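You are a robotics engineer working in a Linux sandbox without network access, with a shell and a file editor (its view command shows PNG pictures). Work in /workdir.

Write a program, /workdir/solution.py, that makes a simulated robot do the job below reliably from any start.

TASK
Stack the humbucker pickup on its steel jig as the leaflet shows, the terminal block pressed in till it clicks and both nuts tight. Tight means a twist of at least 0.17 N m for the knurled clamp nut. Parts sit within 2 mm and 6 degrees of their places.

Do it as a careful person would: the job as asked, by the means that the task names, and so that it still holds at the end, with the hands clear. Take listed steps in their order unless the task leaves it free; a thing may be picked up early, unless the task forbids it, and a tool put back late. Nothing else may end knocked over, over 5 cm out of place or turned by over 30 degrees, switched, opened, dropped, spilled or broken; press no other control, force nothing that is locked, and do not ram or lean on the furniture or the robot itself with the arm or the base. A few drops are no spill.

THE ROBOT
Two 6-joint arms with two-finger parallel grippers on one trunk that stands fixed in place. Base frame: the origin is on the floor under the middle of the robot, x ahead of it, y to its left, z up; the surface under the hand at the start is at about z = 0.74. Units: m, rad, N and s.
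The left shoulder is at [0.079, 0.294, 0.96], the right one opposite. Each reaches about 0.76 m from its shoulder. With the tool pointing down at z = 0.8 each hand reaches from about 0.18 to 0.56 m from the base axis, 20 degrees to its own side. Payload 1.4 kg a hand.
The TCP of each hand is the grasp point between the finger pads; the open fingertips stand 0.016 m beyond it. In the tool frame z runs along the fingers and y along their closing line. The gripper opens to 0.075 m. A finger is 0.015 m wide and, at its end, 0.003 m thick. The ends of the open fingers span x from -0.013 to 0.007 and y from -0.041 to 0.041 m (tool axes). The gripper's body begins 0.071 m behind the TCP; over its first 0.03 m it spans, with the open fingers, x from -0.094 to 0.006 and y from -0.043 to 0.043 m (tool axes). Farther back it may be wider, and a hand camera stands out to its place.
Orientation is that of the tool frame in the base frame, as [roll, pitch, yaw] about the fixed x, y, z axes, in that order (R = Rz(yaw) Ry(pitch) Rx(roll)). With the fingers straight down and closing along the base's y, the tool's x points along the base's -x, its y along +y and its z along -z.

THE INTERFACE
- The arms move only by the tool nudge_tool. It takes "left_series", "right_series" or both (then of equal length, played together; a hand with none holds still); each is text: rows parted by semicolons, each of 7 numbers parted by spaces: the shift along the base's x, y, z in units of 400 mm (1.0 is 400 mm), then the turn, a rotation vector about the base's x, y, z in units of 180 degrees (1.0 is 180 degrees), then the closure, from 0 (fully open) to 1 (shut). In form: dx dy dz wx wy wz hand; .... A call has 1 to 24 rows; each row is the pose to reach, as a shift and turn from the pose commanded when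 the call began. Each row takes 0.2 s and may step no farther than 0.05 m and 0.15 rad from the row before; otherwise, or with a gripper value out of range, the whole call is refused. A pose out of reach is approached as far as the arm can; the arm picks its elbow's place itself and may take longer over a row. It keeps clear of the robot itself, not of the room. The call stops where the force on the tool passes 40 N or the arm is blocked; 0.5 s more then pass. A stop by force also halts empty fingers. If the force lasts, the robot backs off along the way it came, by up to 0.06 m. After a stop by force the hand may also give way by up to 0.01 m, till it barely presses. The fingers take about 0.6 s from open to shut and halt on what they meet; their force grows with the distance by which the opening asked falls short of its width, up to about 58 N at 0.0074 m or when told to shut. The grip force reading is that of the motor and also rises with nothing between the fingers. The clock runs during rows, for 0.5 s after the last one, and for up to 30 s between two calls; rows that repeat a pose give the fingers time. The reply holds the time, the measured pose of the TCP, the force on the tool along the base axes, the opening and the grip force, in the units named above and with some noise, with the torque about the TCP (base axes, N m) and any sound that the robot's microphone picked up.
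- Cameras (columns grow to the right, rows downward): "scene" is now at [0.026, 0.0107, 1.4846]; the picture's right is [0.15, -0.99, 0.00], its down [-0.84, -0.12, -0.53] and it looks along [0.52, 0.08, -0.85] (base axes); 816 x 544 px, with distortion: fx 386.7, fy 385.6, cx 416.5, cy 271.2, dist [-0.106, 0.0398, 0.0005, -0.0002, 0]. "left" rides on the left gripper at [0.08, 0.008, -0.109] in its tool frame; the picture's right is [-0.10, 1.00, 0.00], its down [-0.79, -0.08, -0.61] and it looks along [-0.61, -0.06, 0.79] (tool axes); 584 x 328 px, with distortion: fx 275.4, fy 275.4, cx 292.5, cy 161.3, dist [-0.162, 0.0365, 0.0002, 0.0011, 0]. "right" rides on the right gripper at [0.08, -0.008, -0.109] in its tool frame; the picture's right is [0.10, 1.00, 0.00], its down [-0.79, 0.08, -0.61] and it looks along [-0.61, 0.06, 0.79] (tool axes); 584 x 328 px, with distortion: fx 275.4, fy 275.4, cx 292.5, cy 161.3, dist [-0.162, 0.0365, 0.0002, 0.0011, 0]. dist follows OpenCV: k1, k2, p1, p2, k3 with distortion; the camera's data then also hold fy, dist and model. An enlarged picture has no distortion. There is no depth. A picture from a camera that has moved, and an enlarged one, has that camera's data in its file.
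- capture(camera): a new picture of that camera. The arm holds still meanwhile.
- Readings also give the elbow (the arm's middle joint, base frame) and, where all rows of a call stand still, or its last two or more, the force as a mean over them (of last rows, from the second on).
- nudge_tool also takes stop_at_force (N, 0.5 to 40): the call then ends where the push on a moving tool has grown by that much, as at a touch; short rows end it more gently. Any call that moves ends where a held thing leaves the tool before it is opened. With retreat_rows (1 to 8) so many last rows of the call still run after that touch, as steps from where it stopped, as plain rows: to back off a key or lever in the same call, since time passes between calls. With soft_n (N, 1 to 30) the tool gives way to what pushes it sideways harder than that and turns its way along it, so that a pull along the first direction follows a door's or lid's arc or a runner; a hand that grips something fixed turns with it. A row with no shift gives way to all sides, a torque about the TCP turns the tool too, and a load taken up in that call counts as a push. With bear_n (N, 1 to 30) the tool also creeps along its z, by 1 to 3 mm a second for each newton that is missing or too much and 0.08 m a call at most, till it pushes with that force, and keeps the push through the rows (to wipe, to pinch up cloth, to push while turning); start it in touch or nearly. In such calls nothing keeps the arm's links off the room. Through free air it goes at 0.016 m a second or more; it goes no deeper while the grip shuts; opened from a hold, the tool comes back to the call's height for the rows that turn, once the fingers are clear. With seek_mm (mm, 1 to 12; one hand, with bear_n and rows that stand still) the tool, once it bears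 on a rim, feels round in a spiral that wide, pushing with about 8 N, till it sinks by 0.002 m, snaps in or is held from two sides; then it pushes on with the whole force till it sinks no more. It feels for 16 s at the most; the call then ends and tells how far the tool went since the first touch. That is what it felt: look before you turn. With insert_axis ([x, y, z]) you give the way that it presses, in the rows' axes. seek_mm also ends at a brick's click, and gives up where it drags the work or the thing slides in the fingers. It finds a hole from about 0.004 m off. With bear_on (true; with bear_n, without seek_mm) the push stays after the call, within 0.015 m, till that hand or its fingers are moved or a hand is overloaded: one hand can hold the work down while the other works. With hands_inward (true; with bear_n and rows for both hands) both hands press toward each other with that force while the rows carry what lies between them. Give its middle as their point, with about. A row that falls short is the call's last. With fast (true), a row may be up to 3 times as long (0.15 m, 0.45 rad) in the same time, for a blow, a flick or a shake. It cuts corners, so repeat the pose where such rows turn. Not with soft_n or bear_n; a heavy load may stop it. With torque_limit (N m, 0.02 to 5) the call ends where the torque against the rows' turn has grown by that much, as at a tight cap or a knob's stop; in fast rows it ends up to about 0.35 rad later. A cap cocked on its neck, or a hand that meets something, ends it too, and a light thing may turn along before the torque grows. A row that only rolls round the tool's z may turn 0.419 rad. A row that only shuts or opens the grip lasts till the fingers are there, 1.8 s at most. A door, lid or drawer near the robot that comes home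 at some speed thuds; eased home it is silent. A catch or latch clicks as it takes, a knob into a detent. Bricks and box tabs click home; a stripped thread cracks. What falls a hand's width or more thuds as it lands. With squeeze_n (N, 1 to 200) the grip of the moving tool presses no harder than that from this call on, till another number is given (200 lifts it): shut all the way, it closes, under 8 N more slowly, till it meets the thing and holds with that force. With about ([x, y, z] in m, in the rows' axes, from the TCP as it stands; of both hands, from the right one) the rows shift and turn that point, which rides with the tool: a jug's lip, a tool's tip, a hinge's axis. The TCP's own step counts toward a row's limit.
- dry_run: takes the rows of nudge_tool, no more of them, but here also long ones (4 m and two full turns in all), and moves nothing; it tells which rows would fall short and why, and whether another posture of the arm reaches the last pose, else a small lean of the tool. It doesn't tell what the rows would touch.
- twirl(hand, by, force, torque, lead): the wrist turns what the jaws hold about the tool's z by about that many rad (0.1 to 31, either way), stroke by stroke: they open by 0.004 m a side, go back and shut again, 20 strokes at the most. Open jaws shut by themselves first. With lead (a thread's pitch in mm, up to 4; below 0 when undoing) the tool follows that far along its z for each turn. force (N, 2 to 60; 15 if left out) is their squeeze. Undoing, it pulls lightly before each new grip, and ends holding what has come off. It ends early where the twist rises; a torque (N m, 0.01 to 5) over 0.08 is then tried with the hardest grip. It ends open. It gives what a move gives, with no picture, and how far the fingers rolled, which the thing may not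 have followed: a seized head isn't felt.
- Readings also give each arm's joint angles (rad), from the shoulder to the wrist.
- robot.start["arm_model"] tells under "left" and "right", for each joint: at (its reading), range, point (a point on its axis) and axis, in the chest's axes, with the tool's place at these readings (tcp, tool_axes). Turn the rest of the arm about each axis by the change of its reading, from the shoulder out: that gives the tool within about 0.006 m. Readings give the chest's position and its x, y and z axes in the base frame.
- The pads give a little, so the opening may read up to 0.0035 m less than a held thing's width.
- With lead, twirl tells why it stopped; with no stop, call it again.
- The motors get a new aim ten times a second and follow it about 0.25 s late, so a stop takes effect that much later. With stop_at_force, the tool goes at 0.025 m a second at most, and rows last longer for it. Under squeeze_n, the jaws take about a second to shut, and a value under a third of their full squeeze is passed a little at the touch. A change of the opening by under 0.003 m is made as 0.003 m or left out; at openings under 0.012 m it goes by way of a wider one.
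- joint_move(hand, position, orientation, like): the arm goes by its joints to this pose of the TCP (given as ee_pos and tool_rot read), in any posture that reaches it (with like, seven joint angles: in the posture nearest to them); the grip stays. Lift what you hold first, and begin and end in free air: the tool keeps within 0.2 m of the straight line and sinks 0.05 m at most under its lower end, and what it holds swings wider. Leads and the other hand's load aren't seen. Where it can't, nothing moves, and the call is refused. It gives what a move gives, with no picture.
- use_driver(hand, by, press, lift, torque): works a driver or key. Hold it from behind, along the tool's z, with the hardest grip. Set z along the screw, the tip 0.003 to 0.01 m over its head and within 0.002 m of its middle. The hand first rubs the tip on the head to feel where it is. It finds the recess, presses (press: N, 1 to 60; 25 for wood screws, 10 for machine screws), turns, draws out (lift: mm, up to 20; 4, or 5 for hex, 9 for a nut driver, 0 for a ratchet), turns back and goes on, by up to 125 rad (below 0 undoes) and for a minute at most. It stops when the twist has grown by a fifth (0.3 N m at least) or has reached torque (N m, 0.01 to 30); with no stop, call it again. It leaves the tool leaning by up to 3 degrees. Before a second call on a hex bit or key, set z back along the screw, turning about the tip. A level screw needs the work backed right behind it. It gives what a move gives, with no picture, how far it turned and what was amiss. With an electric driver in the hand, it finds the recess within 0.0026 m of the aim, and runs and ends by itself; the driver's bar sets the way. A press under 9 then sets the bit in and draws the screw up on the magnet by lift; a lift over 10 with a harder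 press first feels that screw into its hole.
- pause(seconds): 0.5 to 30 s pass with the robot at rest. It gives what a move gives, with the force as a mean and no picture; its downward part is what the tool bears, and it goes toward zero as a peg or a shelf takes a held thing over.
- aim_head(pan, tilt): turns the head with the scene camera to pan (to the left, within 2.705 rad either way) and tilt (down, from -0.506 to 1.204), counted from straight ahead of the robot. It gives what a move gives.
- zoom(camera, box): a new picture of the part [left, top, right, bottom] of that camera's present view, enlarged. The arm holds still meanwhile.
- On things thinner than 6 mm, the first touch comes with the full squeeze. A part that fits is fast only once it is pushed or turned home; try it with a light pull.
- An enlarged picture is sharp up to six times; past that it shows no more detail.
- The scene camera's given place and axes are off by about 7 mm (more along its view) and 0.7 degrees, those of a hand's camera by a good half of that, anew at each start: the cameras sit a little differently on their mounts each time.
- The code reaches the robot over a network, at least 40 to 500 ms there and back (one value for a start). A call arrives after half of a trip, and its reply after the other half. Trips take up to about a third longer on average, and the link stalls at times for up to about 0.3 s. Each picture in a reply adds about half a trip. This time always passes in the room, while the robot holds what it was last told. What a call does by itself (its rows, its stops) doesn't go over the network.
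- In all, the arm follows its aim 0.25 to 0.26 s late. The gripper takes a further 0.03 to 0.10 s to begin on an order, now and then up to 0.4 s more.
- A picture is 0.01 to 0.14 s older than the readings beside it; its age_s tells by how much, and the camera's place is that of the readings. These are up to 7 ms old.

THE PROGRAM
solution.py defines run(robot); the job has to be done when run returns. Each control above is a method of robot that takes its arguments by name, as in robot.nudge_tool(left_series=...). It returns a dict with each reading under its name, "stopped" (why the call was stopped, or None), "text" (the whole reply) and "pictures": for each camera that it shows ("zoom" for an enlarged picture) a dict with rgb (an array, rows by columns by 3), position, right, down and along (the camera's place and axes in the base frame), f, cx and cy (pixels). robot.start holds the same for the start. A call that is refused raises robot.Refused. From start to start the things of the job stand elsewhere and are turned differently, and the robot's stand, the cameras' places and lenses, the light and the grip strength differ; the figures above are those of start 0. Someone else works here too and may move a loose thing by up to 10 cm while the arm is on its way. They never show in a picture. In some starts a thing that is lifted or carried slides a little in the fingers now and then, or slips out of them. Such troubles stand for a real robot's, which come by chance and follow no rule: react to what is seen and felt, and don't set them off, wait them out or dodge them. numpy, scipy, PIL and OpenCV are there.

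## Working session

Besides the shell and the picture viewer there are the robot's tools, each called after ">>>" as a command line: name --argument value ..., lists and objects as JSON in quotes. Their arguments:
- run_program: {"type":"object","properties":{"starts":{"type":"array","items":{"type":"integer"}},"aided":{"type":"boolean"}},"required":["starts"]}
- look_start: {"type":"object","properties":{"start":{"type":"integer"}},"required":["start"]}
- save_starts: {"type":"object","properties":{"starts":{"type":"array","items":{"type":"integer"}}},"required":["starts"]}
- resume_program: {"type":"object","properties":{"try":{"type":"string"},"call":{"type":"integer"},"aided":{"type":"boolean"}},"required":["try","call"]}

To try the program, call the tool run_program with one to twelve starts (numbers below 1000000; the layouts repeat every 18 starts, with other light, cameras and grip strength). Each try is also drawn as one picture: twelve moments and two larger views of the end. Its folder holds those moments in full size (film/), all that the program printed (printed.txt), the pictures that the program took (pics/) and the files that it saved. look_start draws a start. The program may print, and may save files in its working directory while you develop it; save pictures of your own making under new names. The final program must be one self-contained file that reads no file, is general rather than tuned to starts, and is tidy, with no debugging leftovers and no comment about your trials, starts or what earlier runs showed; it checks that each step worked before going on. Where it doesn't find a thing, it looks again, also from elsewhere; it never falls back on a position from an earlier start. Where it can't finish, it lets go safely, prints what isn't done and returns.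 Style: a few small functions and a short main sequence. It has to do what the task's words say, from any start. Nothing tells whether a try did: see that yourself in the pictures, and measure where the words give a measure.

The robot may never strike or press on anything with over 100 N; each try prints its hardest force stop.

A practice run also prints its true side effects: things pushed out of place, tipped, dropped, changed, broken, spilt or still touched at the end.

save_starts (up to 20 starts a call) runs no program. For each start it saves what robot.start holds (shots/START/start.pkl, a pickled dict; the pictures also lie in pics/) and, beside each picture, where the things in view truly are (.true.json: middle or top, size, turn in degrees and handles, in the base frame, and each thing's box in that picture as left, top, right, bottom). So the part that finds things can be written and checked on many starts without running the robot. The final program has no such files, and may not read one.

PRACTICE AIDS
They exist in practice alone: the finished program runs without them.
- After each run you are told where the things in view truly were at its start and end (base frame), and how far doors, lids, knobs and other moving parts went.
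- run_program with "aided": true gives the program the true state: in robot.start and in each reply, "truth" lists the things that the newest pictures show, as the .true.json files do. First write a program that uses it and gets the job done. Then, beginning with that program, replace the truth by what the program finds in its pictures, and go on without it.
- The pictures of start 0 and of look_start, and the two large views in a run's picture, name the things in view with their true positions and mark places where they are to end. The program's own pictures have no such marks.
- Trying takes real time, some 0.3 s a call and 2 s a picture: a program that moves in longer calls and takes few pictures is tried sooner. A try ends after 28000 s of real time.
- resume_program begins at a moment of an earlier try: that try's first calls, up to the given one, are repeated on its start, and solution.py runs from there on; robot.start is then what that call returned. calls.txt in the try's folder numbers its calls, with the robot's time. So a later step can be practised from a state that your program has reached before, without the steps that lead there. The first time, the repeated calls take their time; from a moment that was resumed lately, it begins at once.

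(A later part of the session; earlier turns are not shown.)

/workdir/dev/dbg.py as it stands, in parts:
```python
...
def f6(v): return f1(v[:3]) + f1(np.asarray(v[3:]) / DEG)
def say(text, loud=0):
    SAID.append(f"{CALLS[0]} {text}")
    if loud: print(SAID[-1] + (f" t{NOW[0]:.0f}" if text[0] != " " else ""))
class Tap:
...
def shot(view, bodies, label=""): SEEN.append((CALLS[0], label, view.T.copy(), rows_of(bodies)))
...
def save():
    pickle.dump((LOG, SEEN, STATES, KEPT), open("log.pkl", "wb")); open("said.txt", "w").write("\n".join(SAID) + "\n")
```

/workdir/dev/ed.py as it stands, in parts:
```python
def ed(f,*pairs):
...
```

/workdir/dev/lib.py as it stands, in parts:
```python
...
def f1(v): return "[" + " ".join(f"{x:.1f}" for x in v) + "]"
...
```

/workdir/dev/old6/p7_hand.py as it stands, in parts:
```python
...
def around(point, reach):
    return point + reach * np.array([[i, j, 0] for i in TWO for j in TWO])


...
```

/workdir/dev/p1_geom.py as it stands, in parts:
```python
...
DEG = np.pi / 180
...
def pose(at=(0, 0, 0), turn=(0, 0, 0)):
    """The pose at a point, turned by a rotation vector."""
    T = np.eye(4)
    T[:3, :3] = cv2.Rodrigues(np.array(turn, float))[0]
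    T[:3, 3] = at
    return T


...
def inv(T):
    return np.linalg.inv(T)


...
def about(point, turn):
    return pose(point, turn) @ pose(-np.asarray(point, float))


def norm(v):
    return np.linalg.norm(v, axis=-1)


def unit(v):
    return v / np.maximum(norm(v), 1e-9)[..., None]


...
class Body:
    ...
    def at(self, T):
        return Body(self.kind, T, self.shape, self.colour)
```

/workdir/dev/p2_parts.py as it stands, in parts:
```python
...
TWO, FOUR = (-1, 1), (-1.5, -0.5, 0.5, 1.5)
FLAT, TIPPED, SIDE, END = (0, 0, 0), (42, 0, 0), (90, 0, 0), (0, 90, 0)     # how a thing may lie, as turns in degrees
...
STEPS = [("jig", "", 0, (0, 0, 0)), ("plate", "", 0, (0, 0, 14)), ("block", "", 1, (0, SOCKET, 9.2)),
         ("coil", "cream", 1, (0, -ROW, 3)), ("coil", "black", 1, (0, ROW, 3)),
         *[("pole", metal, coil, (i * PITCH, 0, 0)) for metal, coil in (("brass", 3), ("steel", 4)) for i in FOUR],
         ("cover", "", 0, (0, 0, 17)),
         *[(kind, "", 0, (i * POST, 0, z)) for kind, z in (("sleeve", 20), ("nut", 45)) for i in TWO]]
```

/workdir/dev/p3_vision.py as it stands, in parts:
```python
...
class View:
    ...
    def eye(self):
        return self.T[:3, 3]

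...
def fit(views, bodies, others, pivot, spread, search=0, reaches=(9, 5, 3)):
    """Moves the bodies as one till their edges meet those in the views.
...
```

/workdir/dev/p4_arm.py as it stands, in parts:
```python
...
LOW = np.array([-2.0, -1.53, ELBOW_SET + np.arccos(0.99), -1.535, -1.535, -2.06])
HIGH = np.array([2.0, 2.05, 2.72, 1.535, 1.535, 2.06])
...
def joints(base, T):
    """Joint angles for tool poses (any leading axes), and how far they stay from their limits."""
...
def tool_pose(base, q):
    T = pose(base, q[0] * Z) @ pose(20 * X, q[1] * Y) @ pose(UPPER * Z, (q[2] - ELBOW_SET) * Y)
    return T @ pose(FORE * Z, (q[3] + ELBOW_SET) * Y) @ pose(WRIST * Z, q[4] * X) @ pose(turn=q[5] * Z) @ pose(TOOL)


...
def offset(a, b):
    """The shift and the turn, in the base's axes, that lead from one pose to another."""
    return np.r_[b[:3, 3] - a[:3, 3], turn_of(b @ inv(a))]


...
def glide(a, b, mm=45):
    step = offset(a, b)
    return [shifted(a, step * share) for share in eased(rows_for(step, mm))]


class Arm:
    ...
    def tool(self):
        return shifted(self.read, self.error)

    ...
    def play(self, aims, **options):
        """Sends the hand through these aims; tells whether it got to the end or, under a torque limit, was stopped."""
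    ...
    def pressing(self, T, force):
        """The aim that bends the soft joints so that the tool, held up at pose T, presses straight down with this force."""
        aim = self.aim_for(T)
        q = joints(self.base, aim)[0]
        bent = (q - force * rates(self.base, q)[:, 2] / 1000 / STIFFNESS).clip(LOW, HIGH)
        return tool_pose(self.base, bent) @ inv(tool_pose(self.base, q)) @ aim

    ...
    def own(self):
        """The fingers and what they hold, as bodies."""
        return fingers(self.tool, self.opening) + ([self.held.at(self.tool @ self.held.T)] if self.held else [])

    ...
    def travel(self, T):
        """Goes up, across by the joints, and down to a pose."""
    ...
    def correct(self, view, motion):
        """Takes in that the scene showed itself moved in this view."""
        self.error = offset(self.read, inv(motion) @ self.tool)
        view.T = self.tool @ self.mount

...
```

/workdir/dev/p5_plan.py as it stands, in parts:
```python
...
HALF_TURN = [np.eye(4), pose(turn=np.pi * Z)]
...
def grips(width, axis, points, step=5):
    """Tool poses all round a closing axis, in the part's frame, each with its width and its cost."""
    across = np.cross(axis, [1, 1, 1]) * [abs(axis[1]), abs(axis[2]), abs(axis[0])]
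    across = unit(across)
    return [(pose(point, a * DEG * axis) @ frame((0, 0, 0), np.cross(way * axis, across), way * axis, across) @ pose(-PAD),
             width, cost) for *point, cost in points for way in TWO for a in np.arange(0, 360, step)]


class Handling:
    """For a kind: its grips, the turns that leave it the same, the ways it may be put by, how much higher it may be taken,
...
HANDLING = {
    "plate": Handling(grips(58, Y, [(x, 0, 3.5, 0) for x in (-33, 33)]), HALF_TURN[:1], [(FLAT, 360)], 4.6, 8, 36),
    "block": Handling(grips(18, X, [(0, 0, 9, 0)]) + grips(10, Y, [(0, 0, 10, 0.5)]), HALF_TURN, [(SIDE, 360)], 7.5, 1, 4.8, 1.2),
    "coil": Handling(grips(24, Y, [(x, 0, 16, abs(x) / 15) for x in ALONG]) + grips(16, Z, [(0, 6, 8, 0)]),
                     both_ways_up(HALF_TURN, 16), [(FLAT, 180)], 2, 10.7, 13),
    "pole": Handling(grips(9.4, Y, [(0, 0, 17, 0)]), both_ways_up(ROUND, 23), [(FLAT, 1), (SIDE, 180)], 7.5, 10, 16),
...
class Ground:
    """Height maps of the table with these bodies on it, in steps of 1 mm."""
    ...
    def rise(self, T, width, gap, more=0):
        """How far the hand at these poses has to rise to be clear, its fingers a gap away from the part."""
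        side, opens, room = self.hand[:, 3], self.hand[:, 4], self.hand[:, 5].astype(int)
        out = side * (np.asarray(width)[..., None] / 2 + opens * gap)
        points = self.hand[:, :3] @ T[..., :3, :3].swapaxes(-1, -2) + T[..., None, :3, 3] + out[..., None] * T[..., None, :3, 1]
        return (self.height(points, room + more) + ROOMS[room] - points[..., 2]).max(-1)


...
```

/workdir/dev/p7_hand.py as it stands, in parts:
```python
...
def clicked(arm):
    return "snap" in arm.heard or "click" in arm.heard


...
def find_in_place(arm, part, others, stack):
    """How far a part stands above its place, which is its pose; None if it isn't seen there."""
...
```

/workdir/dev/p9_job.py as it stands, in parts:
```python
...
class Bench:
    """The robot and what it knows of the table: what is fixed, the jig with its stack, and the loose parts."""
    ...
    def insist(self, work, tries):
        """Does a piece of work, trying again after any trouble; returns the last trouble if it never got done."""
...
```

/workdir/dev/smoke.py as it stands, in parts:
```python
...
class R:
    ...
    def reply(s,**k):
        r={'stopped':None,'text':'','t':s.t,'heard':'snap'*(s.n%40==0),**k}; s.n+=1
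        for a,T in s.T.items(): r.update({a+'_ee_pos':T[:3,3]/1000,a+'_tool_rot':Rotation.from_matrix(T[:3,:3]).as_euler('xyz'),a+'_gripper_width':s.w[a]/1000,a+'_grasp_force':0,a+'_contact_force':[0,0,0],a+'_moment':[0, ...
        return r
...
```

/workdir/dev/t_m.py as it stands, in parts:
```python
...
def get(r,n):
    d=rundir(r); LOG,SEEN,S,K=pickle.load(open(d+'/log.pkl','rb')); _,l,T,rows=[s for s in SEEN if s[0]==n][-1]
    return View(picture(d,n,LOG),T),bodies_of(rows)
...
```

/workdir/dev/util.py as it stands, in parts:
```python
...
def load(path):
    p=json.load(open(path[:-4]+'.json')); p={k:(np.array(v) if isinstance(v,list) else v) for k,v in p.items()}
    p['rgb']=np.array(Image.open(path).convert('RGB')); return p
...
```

View /workdir/runs/026_start8/pics/000_scene.png

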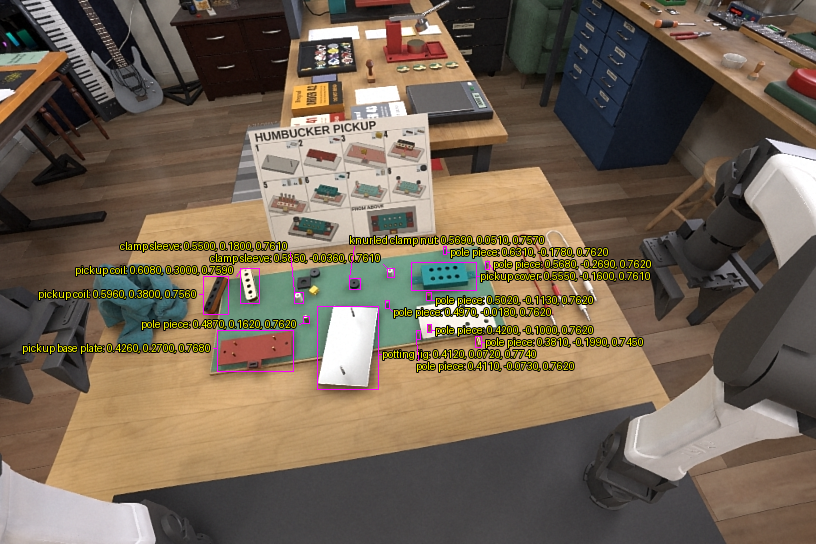

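```bash
cd /workdir/dev; export OMP_NUM_THREADS=1 OPENBLAS_NUM_THREADS=1; python - <<'E'
from t_m import *
LOG,SEEN,S,K=pickle.load(open('/workdir/runs/025_start28/log.pkl','rb'))
for n in range(771,787):
    name,k,r=LOG[n-1]
    if name=='nudge_tool': print(n,f1(1000*np.array(r['right_ee_pos'])),r['right_joint angles'],r['right_elbow'],r['right_gripper_width'],[l for l in r['text'].split('\n') if 'reach' in l][:1], len(k['right_series'].split(';')))
LOG,SEEN,S,K=pickle.load(open('/workdir/runs/025_start34/log.pkl','rb'))
E
awk '$1>=195 && $1<=240' ../runs/025_start34/said.txt | cut -c1-170; cat t_plan.py | head -30; cat smoke.py | head -40
```

```text
772 [351.4 20.3 804.3] [0.908, 0.466, 0.0, 2.403, -0.682, 1.831, 0.253] [0.1448, -0.191, 1.196] 0.017 [] 14
774 [350.2 19.0 798.9] [0.908, 0.48, 0.0, 2.403, -0.686, 1.834, 0.257] [0.1469, -0.188, 1.194] 0.017 [] 4
775 [348.2 19.5 795.4] [0.909, 0.489, 0.0, 2.4, -0.679, 1.827, 0.262] [0.1479, -0.186, 1.193] 0.017 [] 18
776 [345.6 19.7 790.9] [0.911, 0.497, 0.0, 2.396, -0.674, 1.82, 0.271] [0.1501, -0.1853, 1.1921] 0.017 [] 5
777 [344.2 19.3 788.3] [0.911, 0.504, 0.0, 2.398, -0.675, 1.815, 0.272] [0.15, -0.1841, 1.1909] 0.017 [] 5
778 [341.5 19.1 786.0] [0.915, 0.508, 0.0, 2.405, -0.681, 1.812, 0.274] [0.1509, -0.182, 1.191] 0.017 [] 5
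779 [339.6 17.9 783.5] [0.918, 0.513, 0.0, 2.409, -0.682, 1.819, 0.276] [0.1509, -0.1811, 1.1898] 0.017 [] 5
780 [338.0 17.9 781.8] [0.922, 0.515, 0.0, 2.407, -0.677, 1.819, 0.276] [0.1509, -0.1811, 1.1898] 0.017 [] 5
781 [336.7 16.5 777.2] [0.922, 0.527, 0.0, 2.407, -0.677, 1.819, 0.276] [0.1519, -0.1779, 1.1879] 0.017 ["right hand out of reach, approached as far as the arm can: row 4 (row 4: the arm would meet the robot's body; short by 0.004 m and 0.017 rad)"] 5
782 [336.4 16.8 777.3] [0.923, 0.525, 0.0, 2.409, -0.677, 1.819, 0.274] [0.1519, -0.1779, 1.1879] 0.017 ["right hand out of reach, approached as far as the arm can: row 1 (row 1: the arm would meet the robot's body; short by 0.007 m and 0.0 rad)"] 24
783 [336.4 16.8 777.3] [0.923, 0.527, 0.0, 2.409, -0.677, 1.819, 0.274] [0.1519, -0.1779, 1.1879] 0.017 ["right hand out of reach, approached as far as the arm can: row 1 (row 1: the arm would meet the robot's body; short by 0.007 m and 0.0 rad)"] 24
784 [336.4 16.8 777.3] [0.923, 0.527, 0.0, 2.409, -0.677, 1.819, 0.274] [0.1519, -0.1779, 1.1879] 0.017 ["right hand out of reach, approached as far as the arm can: row 1 (row 1: the arm would meet the robot's body; short by 0.006 m and 0.0 rad)"] 24
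785 [336.4 16.8 777.3] [0.923, 0.527, 0.0, 2.409, -0.677, 1.819, 0.274] [0.1519, -0.1779, 1.1879] 0.017 ["right hand out of reach, approached as far as the arm can: row 1 (row 1: the arm would meet the robot's body; short by 0.006 m and 0.0 rad)"] 24
786 [336.4 16.8 777.3] [0.923, 0.527, 0.0, 2.409, -0.677, 1.819, 0.274] [0.1519, -0.1779, 1.1879] 0.017 ["right hand out of reach, approached as far as the arm can: row 1 (row 1: the arm would meet the robot's body; short by 0.005 m and 0.0 rad)"] 24
195 2 block  at [306.3 195.4 745.0] left cost 28 tilt -35 skew 0 rest False
199  pick 0.89 0.99 tint 0.88  part [0.0 0.0 -0.0][0.0 0.0 -0.0] err [5.3 9.0 0.4][0.1 2.6 2.3] miss [3.9 -0.3 15.9][0.1 0.2 1.6]
201  touched -0.4
203  pick 0.00 0.97 tint 0.87  part [-0.0 -0.0 0.0][0.0 0.0 2.1] err [5.6 10.0 0.1][0.1 2.6 2.3] miss [-0.1 0.8 0.4][0.2 0.0 -2.4]
204  closed 17.3 of 18 force 50.8 moved [-0.1 1.0 0.3][0.1 -0.0 -2.4]
205 TROUBLE 2: it can't be put there in this grip
205 checkpoint 2
210  rest err [4.4 -0.6 4.7][-2.0 1.9 1.3] miss [-1.8 1.3 -2.3][0.7 0.2 -0.0]
221 stack 0.73
221 survey co0.96 cob0.71 coc0.44 bl0.69 nu0.91 nu0.86 sl0.65 sl0.53 pob0.70 pos0.69 pos0.69 pob0.56 pob0.54 pos0.50 pob0.47 pos0.42
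229  examine block 0.69 [309.1 197.0 745.0] up [-0.0 1.0 0.0]: 0.91 [309.6 197.1 745.2] up [-0.0 1.0 0.0]
229 2 block  at [309.6 197.1 745.2] left cost 26 tilt -35 skew 0 rest False
233  pick 0.87 0.95 tint 0.87  part [-0.0 -0.0 -0.0][-0.0 0.0 -0.0] err [7.6 0.7 6.3][-2.3 1.9 1.6] miss [4.0 1.3 19.2][-0.3 0.0 0.5]
235  touched 0.0
237  pick 0.00 0.97 tint 0.89  part [0.0 0.0 0.0][-0.0 -0.0 0.7] err [8.6 0.3 6.4][-2.3 1.9 1.6] miss [0.7 0.2 0.4][-0.1 0.1 -0.5]
238  closed 17.0 of 18 force 49.6 moved [1.5 0.8 0.0][-0.0 0.0 -0.4]
239 TROUBLE 2: it can't be put there in this grip
239 checkpoint 2
from lib import *
import sys,time
class A:
    parked=False; failures=[]
    def __init__(s,y): s.base=np.array([60,y,960.]); s.side='L' if y>0 else 'R'
    mount=pose([80,0,-109])
    def margin(s,T): return joints(s.base,T)[1]
def world(s):
    return [Body(k,T,Shape(c,step=20)) if k=='leaflet' else Body(k,T,colour=c) for k,T,c in pickle.load(open(f'/workdir/dev/worlds/w{s}.pkl','rb'))]
def tilt(T): return f'{np.arctan2(-T[2,0],-T[2,2])/DEG:.0f}'+(f'/{np.arcsin(T[2,1])/DEG:.0f}' if abs(T[2,1])>.1 else '')
def cost(arms,W,b,goal):
    return plan(arms,W,b,goal)[0]
def go(s,flip=False):
    arms=[A(300),A(-300)]; W=world(s); jig=[b for b in W if b.kind=='jig'][0]; t0=time.time()
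    pl=[t for t in truth(s) if t['name']=='pickup base plate'][0]['centre']; G=pose([pl[0]*1000+94,pl[1]*1000-220,751],-np.pi/2*Z)@inv(W[0].T)
    for b in W: b.T=G@b.T
    if (jig.T[0,1]<0)!=flip: jig.T=jig.T@HALF_TURN[1]
    done=[jig]; out=f'{s}{"f" if flip else ""}: '
    for kind,col,gd,at in STEPS[1:]:
        goal=done[gd].T@pose(at); part=min([b for b in W if b.kind==kind and b.colour==col and b not in done],key=lambda b:cost(arms,W,b,goal)); txt=kind[:2]+col[:1]
        for n in range(4):
            plan.cost,_,arm,T,g,skew,rest=plan(arms,W,part,goal)
            if np.isinf(plan.cost): txt+=f' FAIL{f1(part.middle)}{f1(part.T[:3,0])}'; break
            txt+=f' {arm.side}{tilt(T)}'+(f's{skew/DEG:.0f}' if skew else '')+(f'c{plan.cost:.0f}' if n==0 else '')
            if rest is None:
                txt+='>'+tilt(grip_costs(arms,Ground(without(W,part)),kind,goal,HANDLING[kind].drop)[1][arms.index(arm),g])
                break
            side=on_its_side(part); part.T=rest
            if side: part.T=about(part.middle,-part.T[:3,0]*42*DEG)@part.T; part.T[2,3]+=740-part.corners[:,2].min(); txt+='T'
        part.T=goal; done.append(part)
# runs solution.py against a kinematic fake with all vision stubbed: catches plain programming errors
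import sys,pickle,numpy as np,cv2
from lib import rundir
src=open('/workdir/solution.py').read(); G={'__name__':'s'}; exec(compile(src,'solution.py','exec'),G); globals().update({k:v for k,v in G.items() if not k.startswith('__')})
start=pickle.load(open('/workdir/shots/0/start.pkl','rb')); layout=sys.argv[1]; rng=np.random.default_rng(int(sys.argv[2]) if sys.argv[2:] else 0); flaky=float(sys.argv[3]) if sys.argv[3:] else 0
class Refused(Exception): pass
class R:
    Refused=Refused; start=start
    def __init__(s):
        s.T={a:pose(1000*np.array(start[a+'_ee_pos']))@frame((0,0,0),*Rotation.from_euler('xyz',start[a+'_tool_rot']).as_matrix().T) for a in('left','right')}; s.w={'left':75,'right':75}; s.t=0; s.n=0
    def reply(s,**k):
        r={'stopped':None,'text':'','t':s.t,'heard':'snap'*(s.n%40==0),**k}; s.n+=1
        for a,T in s.T.items(): r.update({a+'_ee_pos':T[:3,3]/1000,a+'_tool_rot':Rotation.from_matrix(T[:3,:3]).as_euler('xyz'),a+'_gripper_width':s.w[a]/1000,a+'_grasp_force':0,a+'_contact_force':[0,0,0],a+'_moment':[0,0,rng.random()*.5]})
        return r
    def nudge_tool(s,**k):
        a='left' if 'left_series' in k else 'right'; rows=np.array([r.split() for r in k[a+'_series'].split(';')],float); assert len(rows)<=24
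        P=[s.T[a]]+[shifted(s.T[a],r[:6]*np.repeat([400,np.pi],3)) for r in rows]
        for p,q in zip(P,P[1:]): d=offset(p,q); assert norm(d[:3])<50 and norm(d[3:])<.15,d
        s.T[a]=P[-1]; s.t+=.2*len(rows)+.8; arm=[x for x in B[0].arms if x.side==a][0]; s.w[a]=max(75*(1-rows[-1,6]),arm.width*(rows[-1,6]==1))
        if 'torque_limit' in k and rng.random()<.3: return s.reply(stopped='the torque has grown')
        return s.reply()
    def aim_head(s,**k): return s.reply()
    def pause(s,**k): return s.reply()
    def capture(s,camera): return s.reply(pictures=start['pictures'])
    def zoom(s,camera,box): p=start['pictures'][camera]; return s.reply(pictures={'zoom':p})
B=[]; init=Bench.__init__
def i2(s,r): B.append(s); init(s,r)
Bench.__init__=i2
def survey(s):
    for a in s.arms: a.park()
    W=[Body(k,T,Shape(c,step=20)) if k=='leaflet' else Body(k,T,colour=c) for k,T,c in pickle.load(open(f'/workdir/dev/worlds/w{layout}.pkl','rb'))]
    s.fixed=W[:5]; s.stack=s.stack or W[5:6]; s.loose=s.loose or W[6:]
Bench.survey=survey
G['fit']=lambda *a,**k:(np.eye(4),0.9 if rng.random()>flaky else 0.2); G['tint']=lambda *a:.9; G['white_of']=lambda r:215; G['save']=lambda:0; Arm.calibrate=lambda s:0
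G['checkpoint']=lambda *a:0
G['get_round_']=G['get_round']
G['get_round']=lambda *a:G['get_round_'](*a)*0+rng.random()*3
look=Arm.look
def l2(s,*a):
    v=look(s,*a); s.sag*=0; return v
```

```bash
cd /workdir/dev; cat t_body.py | head -30; cat exp_base.py | head -30; grep -h "robot's body\|would meet" ../runs/*/said.txt ../runs/*/printed.txt 2>/dev/null | cut -c1-200 | sed 's/^[0-9]* *//' | cut -c1-150 | sort | uniq -c | sort -rn | head; cat build.py
```

```text
from lib import *
import glob,re
rows=[]
for d in sorted(glob.glob('/workdir/runs/02[0-3]_*')):
    try: LOG=pickle.load(open(d+'/log.pkl','rb'))[0]
    except Exception: continue
    for n,(name,k,r) in enumerate(LOG,1):
        if name!='nudge_tool': continue
        s='left' if 'left_series' in k else 'right'
        T=pose(1000*np.array(r[s+'_ee_pos'])); T[:3,:3]=Rotation.from_euler('xyz',r[s+'_tool_rot']).as_matrix()
        w=apply(T,-TOOL); c=apply(T,[80,0,-109]); e=1000*np.array(r[s+'_elbow'])
        bad="robot's body" in r['text']
        if abs(c[1])<400: rows.append((float(c[0]),norm(c[:2]),bad,d[-10:],n,f1(w),f1(c),f1(e)))
for r in sorted(rows)[:12]+[r for r in rows if r[2]]: print(*[round(x) if isinstance(x,float) else x for x in r])
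import numpy as np, cv2, pickle
from scipy.spatial.transform import Rotation as Ro
def rot(v): return Ro.from_rotvec(v).as_matrix()
def tool(az,tilt,yaw=0):
    R0=np.diag([-1.,1,-1])
    return rot([0,0,np.radians(az)])@rot([0,-np.radians(tilt),0])@rot([0,0,np.radians(yaw)])@R0
class H:
    def __init__(s,robot,side):
        s.r=robot; s.side=side; s.last=robot.start; s.g=0.; s.log=[]
    def pose(s): return np.array(s.last[s.side+'_ee_pos']),Ro.from_euler('xyz',s.last[s.side+'_tool_rot']).as_matrix()
    def rows(s,rows,**k):
        s.last=s.r.nudge_tool(**{s.side+'_series':';'.join(' '.join(f'{v:.6f}' for v in [*(np.array(d)/.4),*(np.array(w)/np.pi),g]) for d,w,g in rows)},**k)
        s.log.append(('move',rows,{k:v for k,v in s.last.items() if k!='pictures'})); return s.last
    def go(s,p,R,g=None,**k):
        if g is not None: s.g=g
        p0,R0=s.pose(); d=np.array(p)-p0; w=Ro.from_matrix(R@R0.T).as_rotvec()
        n=int(max(1,np.ceil(np.linalg.norm(d)/.035),np.ceil(np.linalg.norm(w)/.13)))
        return s.rows([(d*(i+1)/n,w*(i+1)/n,s.g) for i in range(n)],**k)
    def step(s,d,w=(0,0,0),**k): return s.rows([(d,w,s.g)],**k)
    def err(s,p,R):
        p0,R0=s.pose(); return np.round((p0-p)*1000,1),np.round(np.degrees(Ro.from_matrix(R0@R.T).as_rotvec()),1)
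    def shot(s,cam=None,box=None):
        cam=cam or s.side
        r=s.r.capture(camera=cam) if box is None else s.r.zoom(camera=cam,box=[float(b) for b in box])
        p=r['pictures'][cam if box is None else 'zoom']
        s.log.append(('pic',cam,{k:v for k,v in r.items() if k!='pictures'},p)); return p
def pix(p,X):
    c=np.array([p['right'],p['down'],p['along']])@(np.array(X)-p['position'])
    return cv2.projectPoints(c[None],np.zeros(3),np.zeros(3),np.array([[p['f'],0,p['cx']],[0,p['fy'],p['cy']],[0,0,1]]),np.array(p['dist'],float))[0].ravel()
      4 ! ["right hand out of reach, approached as far as the arm can: row 1 (row 1: the arm would meet the robot's body; short by 0.007 m and 0.0 rad)"] 
      4 ! ["right hand out of reach, approached as far as the arm can: row 1 (row 1: the arm would meet the robot's body; short by 0.006 m and 0.0 rad)"] 
      2 ! ["right hand out of reach, approached as far as the arm can: row 4 (row 4: the arm would meet the robot's body; short by 0.004 m and 0.017 rad)"] 
      2 ! ["right hand out of reach, approached as far as the arm can: row 1 (row 1: the arm would meet the robot's body; short by 0.005 m and 0.0 rad)"] 
      2 ! ["left hand out of reach, approached as far as the arm can: row 16 (row 16: the arm would meet the robot's body; short by 0.004 m and 0.052 rad)"] 
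      2 ! None ["left hand out of reach, approached as far as the arm can: row 6 (row 6: the arm would meet the robot's body; short by 0.005 m and 0.0 rad)"]
      2 ! None ["left hand out of reach, approached as far as the arm can: row 1 (row 1: the arm would meet the robot's body; short by 0.024 m and 0.07 rad)"]
      2 ! None ["left hand out of reach, approached as far as the arm can: row 1 (row 1: the arm would meet the robot's body; short by 0.007 m and 0.0 rad)"]
      2 ! None ["left hand out of reach, approached as far as the arm can: row 1 (row 1: the arm would meet the robot's body; short by 0.006 m and 0.035 rad)"
# build.py [final] [stop=N] [from=RUN:CALL] [extra pieces...]
import sys,pickle,glob,base64,zlib,re
args=sys.argv[1:]; opt=dict(a.split('=') for a in args if '=' in a); extra=[a for a in args if '=' not in a and a!='final']
src=''.join(open(f).read() for f in sorted(glob.glob('/workdir/dev/p[0-9]_*.py')))
if 'final' in args:
    src=''.join(l for l in src.splitlines(True) if not l.rstrip().endswith('#D'))
else:
    resume=''
    if 'from' in opt:
        r,n=opt['from'].split(':'); S=pickle.load(open(sorted(glob.glob(f'/workdir/runs/{r}*'))[0]+'/log.pkl','rb'))[2]
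        resume=base64.b64encode(zlib.compress(pickle.dumps([S[int(n)]]))).decode()
    src+=open('/workdir/dev/dbg.py').read().replace('%STOP%',opt.get('stop','99')).replace('%RESUME%',repr(resume))
    src+=''.join(open(f'/workdir/dev/{p}.py').read() for p in extra)
compile(src,'s','exec'); open('/workdir/solution.py','w').write(src); print(len(src.split('\n')),'lines')
```

```bash
cd /workdir/dev; export OMP_NUM_THREADS=1 OPENBLAS_NUM_THREADS=1
python - <<'E'
from t_m import *
v,B=get('025_start34',203)
blk=[b for b in B if b.kind=='block'][0]; pl=[b for b in B if b.kind=='plate'][0]; F=[b for b in B if b.kind=='finger']; tool=F[0].T.copy(); tool[:3,3]=(F[0].T[:3,3]+F[1].T[:3,3])/2
goal=pl.T@pose(STEPS[2][3]); print(f1(goal[:3,3])); g=Ground([b for b in B if b.kind not in('finger','block')])
for e in HALF_TURN:
    T=goal@e@inv(blk.T)@tool; q,m=joints(np.array([60,300,960.]),T); print(f1(T[:3,3]),f1(T[:3,2]*10),q.round(2).tolist(),m,'cam x',(T@[80,0,-109,1])[0],'rise',g.rise(T,18,3))
print(LOW,HIGH)
E
```

```text
[436.2 250.4 774.3]
[450.2 250.5 788.2] [-8.2 -0.3 -5.7] [-0.09, 1.5, 0.38, 2.22, 0.1, 3.12] -1.0632724191940355 cam x 585.3872717143188 rise 1.82498931527482
[422.2 250.2 788.3] [8.2 0.3 -5.8] [-0.22, 0.39, 2.68, -0.87, -0.2, -0.1] 0.043869094486532756 cam x 286.9797291336251 rise 1.8250818530992774
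[-2.  -1.5  0.4 -1.5 -1.5 -2.1] [2.  2.  2.7 1.5 1.5 2.1]
```

```bash
cd /workdir/dev; python - <<'E'
import pickle,glob,numpy as np
s=pickle.load(open('/workdir/shots/0/start.pkl','rb')); m=s['arm_model']['left']; print(m['range'],m['at'])
best=[]
for d in glob.glob('/workdir/runs/02[0-5]_*/log.pkl'):
    for name,k,r in pickle.load(open(d,'rb'))[0]:
        if name=='nudge_tool':
            side='left' if 'left_series' in k else 'right'
            t=[l for l in r['text'].split('\n') if 'out of reach' in l]
            best.append((r[side+'_joint angles'][3],d[14:-8],r[side+'_joint angles'],t[0][-75:] if t else ''))
best.sort(reverse=True)
for b in best[:3]: print(b)
seen=set()
for b in best:
    if b[3] and (b[1],round(b[2][0],1)) not in seen: seen.add((b[1],round(b[2][0],1))); print(b)
E
```

```text
[[-2.58309, 3.01942], [-1.53589, 2.05949], [0.0, 0.0], [0.03491, 3.05433], [-1.53589, 1.53589], [0.03491, 3.10669], [-2.05949, 2.05949]] [0.29339, 0.2536, 0.0, 1.58127, 1.31057, 1.56643, 0.29304]
(2.857, '021_start2', [0.681, 0.468, 0.0, 2.857, -0.997, 2.059, 0.445], '')
(2.854, '021_start2', [0.672, 0.302, 0.0, 2.854, -0.803, 2.033, 0.398], "row 1: the arm would meet the robot's body; short by 0.006 m and 0.035 rad)")
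(2.854, '021_start2', [0.672, 0.302, 0.0, 2.854, -0.803, 2.033, 0.398], "(row 1: the arm would meet the robot's body; short by 0.024 m and 0.07 rad)")
(2.854, '021_start2', [0.672, 0.302, 0.0, 2.854, -0.803, 2.033, 0.398], "row 1: the arm would meet the robot's body; short by 0.006 m and 0.035 rad)")
(2.409, '025_start28', [0.923, 0.527, 0.0, 2.409, -0.677, 1.819, 0.274], " (row 1: the arm would meet the robot's body; short by 0.007 m and 0.0 rad)")
(2.354, '023_start7', [0.866, 0.098, 0.0, 2.354, 0.773, 2.37, 1.588], "ow 16: the arm would meet the robot's body; short by 0.004 m and 0.052 rad)")
(0.354, '021_start0', [0.63, 1.353, 0.0, 0.354, 1.407, 1.211, -0.908], "arm can't take that pose from this posture; short by 0.005 m and 0.017 rad)")
(0.354, '021_start0', [0.009, 1.274, 0.0, 0.354, 1.375, 1.56, -0.058], "e arm can't take that pose from this posture; short by 0.008 m and 0.0 rad)")
(0.312, '021_start2', [0.44, 1.319, 0.0, 0.312, 1.005, 1.573, -0.07], ' arm can: row 4 (row 4: the arm is stretched; short by 0.007 m and 0.0 rad)')
(0.309, '021_start5', [0.705, 1.339, 0.0, 0.309, 1.047, 1.279, -0.401], "e arm can't take that pose from this posture; short by 0.004 m and 0.0 rad)")
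(0.293, '020_start0', [0.785, 1.309, 0.0, 0.293, 1.159, 1.208, -0.714], "e arm can't take that pose from this posture; short by 0.009 m and 0.0 rad)")
```

```bash
cd /workdir/dev; export OMP_NUM_THREADS=1 OPENBLAS_NUM_THREADS=1; mkdir -p old9; cp p*.py dbg.py old9/; cat ed.py; python - <<'E'
from ed import ed
ed('p5_plan', '''    across = np.cross(axis, [1, 1, 1]) * [abs(axis[1]), abs(axis[2]), abs(axis[0])]
    across = unit(across)
''','''    across = np.cross(axis, X if axis[1] else Y)
''',
'''    "block": Handling(grips(18, X, [(0, 0, 9, 0)]) + grips(10, Y, [(0, 0, 10, 0.5)]), HALF_TURN, [(SIDE, 360)], 7.5, 1, 4.8, 1.2),
''','''    "block": Handling(grips(18, X, [(0, 0, 9, 0)]) + grips(10, Y, [(0, 0, 10, 0.5)]) + grips(18.6, Z, [(0, 0, 4.5, 4)], 10)
                      + sum([grips(22.3, unit(X + way * 0.7 * Z), [(0, 0, 6.9, 8)], 10) for way in TWO], []),
                      HALF_TURN, [(SIDE, 360)], 7.5, 1, 4.8, 1.2),
''',
'''        for skew in np.array([0, -20, 20, -35, 35, -50, 50]) * DEG:
''','''        for skew in np.array([0, -20, 20, -35, 35, -50, 50]) * DEG if part.kind != "block" else [0]:
''')
ed('p7_hand','''        if height < -handling.sink and seat(arm, ground, goal):''','''        if height < -handling.sink and seat(arm, others, goal):''',
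'''    handling, ground = HANDLING[arm.held.kind], Ground(others)
    rim = goal''','''    handling = HANDLING[arm.held.kind]
    rim = goal''',
'def lower(arm, ground, goal):','def lower(arm, others, goal):',
'low, size = (ground.rise(T, arm.width, 3) - 1).clip(0), 2','low, size = (Ground(others).rise(T, arm.width, 3) - 1).clip(0), 2',
('def press_home(','def find_in_place('),'''def lean_of(arm, others, goal):
    """How the held block leans in its socket, which may have tipped with the jig; the hand's pose is counted from the socket."""
    stack, view = [body for body in others if body.kind in ("jig", "plate")], arm.view(around(goal[:3, 3], 75))
    best = (0.45, np.eye(4))
    for tip in (0, -3, 3):
        motion = about(goal[:3, 3], tip * DEG * others[0].T[:3, 0])
        for search in (6, 0):
            step, share = fit([view], [body.at(motion @ body.T) for body in stack], arm.own(), goal, [3] * 3 + [0.04] * 3, search, (9, 6, 4, 3))
            motion = step @ motion
        if share > best[0] + 0.02:
            best = share, motion
    arm.correct(view, best[1])
    shot(view, others + arm.own(), "lean"); say(f"  lean {best[0]:.2f} {f6(offset(np.eye(4), inv(goal) @ arm.tool @ arm.held.T))}", 1)   #D
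    return offset(goal, arm.tool @ arm.held.T)[3:]


def press_home(arm, others, goal):
    """Pushes the held block down, harder and harder, keeping it straight in its socket; tells whether it clicks."""
    start, error = arm.tool, arm.error
    for force in (7, 11, 15, 19, 23, 26, 29, 29):
        lean = lean_of(arm, others, goal)
        T = about((arm.tool @ arm.held.T)[:3, 3], -lean / max(1, norm(lean) / (4 * DEG))) @ arm.tool
        arm.play([arm.pressing(T, force - short) for short in (3, 2, 1, 0, 0)])
        say(f" press {force} miss {f6(offset(goal, arm.tool @ arm.held.T))} F {arm.reply[arm.side + '_contact_force']}")   #D
        if clicked(arm) or norm(offset(goal, arm.tool @ arm.held.T)[:3]) > 12:
            break
    lean_of(arm, others, goal)   #D
    arm.error = error
    arm.play(glide(arm.aim, arm.pressing(start, 1), 12))
    return clicked(arm)


''')
E
cat > x6.py <<'E'

def map_body(robot, arm, n):
    rng, rows = np.random.default_rng(int(1e4 * abs(robot.start["left_ee_pos"][0]))), []
    s = -np.sign(arm.base[1])
    while len(rows) < n:
        q = np.array([s * rng.uniform(-0.3, 1.4), rng.uniform(-0.3, 1.1), rng.uniform(1.7, 3.03), rng.uniform(-1.5, 1.5), rng.uniform(-1, 1), rng.uniform(-1.8, 1.8)])
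        T = tool_pose(arm.base, q)
        if not (745 < T[2, 3] < 880 and T[0, 3] > 260 and T[2, 2] < -0.45 and T[0, 2] > -0.3) or q[2] < 2.3 and abs(q[0]) < 0.7: continue
        row = [*offset(arm.aim, T) / np.repeat([400, np.pi], 3), 0]
        try: text = robot.robot.dry_run(**{arm.side + "_series": " ".join(f"{v:.6f}" for v in row)})["text"]
        except robot.Refused as e: text = "REFUSED " + str(e)
        rows.append((arm.side, arm.base, q, text))
    pickle.dump(rows, open("body.pkl", "wb"))

def run(robot):
    robot = Tap(robot); bench = Bench(robot)
    for step in (1, 2):
        if trouble := bench.insist(bench.advance, 2): print("not done", trouble); break
    bench.insist(bench.free_hands, 2); save()
    arm = bench.arms[1]; arm.travel(pose([330, -200, 900], 0.3 * Z) @ pose(turn=165 * DEG * Y))
    map_body(robot, arm, 200)
E
sed -i 's/    for attempt in range(6):\n        height = enter/XX/' p7_hand.py; python build.py x6 && python t_plan.py 3 15 16 2>&1 | cut -c1-110
```

```text
def ed(f,*pairs):
    s=open(f'/workdir/dev/{f}.py').read()
    for a,b in zip(pairs[::2],pairs[1::2]):
        if isinstance(a,tuple):
            i=s.index(a[0]); j=s.index(a[1],i) if a[1] else len(s); s=s[:i]+b+s[j:]
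        else:
            assert s.count(a)==1,(s.count(a),a); s=s.replace(a,b)
    open(f'/workdir/dev/{f}.py','w').write(s)
1843 lines
3: bl L40c42 L-30>60 | coc L35s20c18 L10>10 | pob R50c19 L-0>0 | pob R50c19 L-0>0 | pob R5c23 L50 L-0>0 | sl R
15: bl L20c33 L-35>55 | coc L40s-50c38T L5>5 | pob R35c6>35 | pob L50/-10c21 L-0>0 | pos R-0c23 L50 L-0>0 | co
16: bl L15c31 L-35>55 | coc L34c12>45 | co L35c8>35 | 12s
```

```bash
cd /workdir/dev; export OMP_NUM_THREADS=1 OPENBLAS_NUM_THREADS=1; python smoke.py 3 2>&1 | tail -12 | cut -c1-160
```

```text
87   lean 0.90 [0.0 -0.1 -17.9][0.0 0.0 -0.0]
Traceback (most recent call last):
  File "/workdir/dev/smoke.py", line 43, in <module>
    G['run'](R())
    ~~~~~~~~^^^^^
  File "solution.py", line 1842, in run
    map_body(robot, arm, 200)
    ~~~~~~~~^^^^^^^^^^^^^^^^^
  File "solution.py", line 1831, in map_body
    try: text = robot.robot.dry_run(**{arm.side + "_series": " ".join(f"{v:.6f}" for v in row)})["text"]
                ^^^^^^^^^^^^^^^^^^^
AttributeError: 'R' object has no attribute 'dry_run'
```

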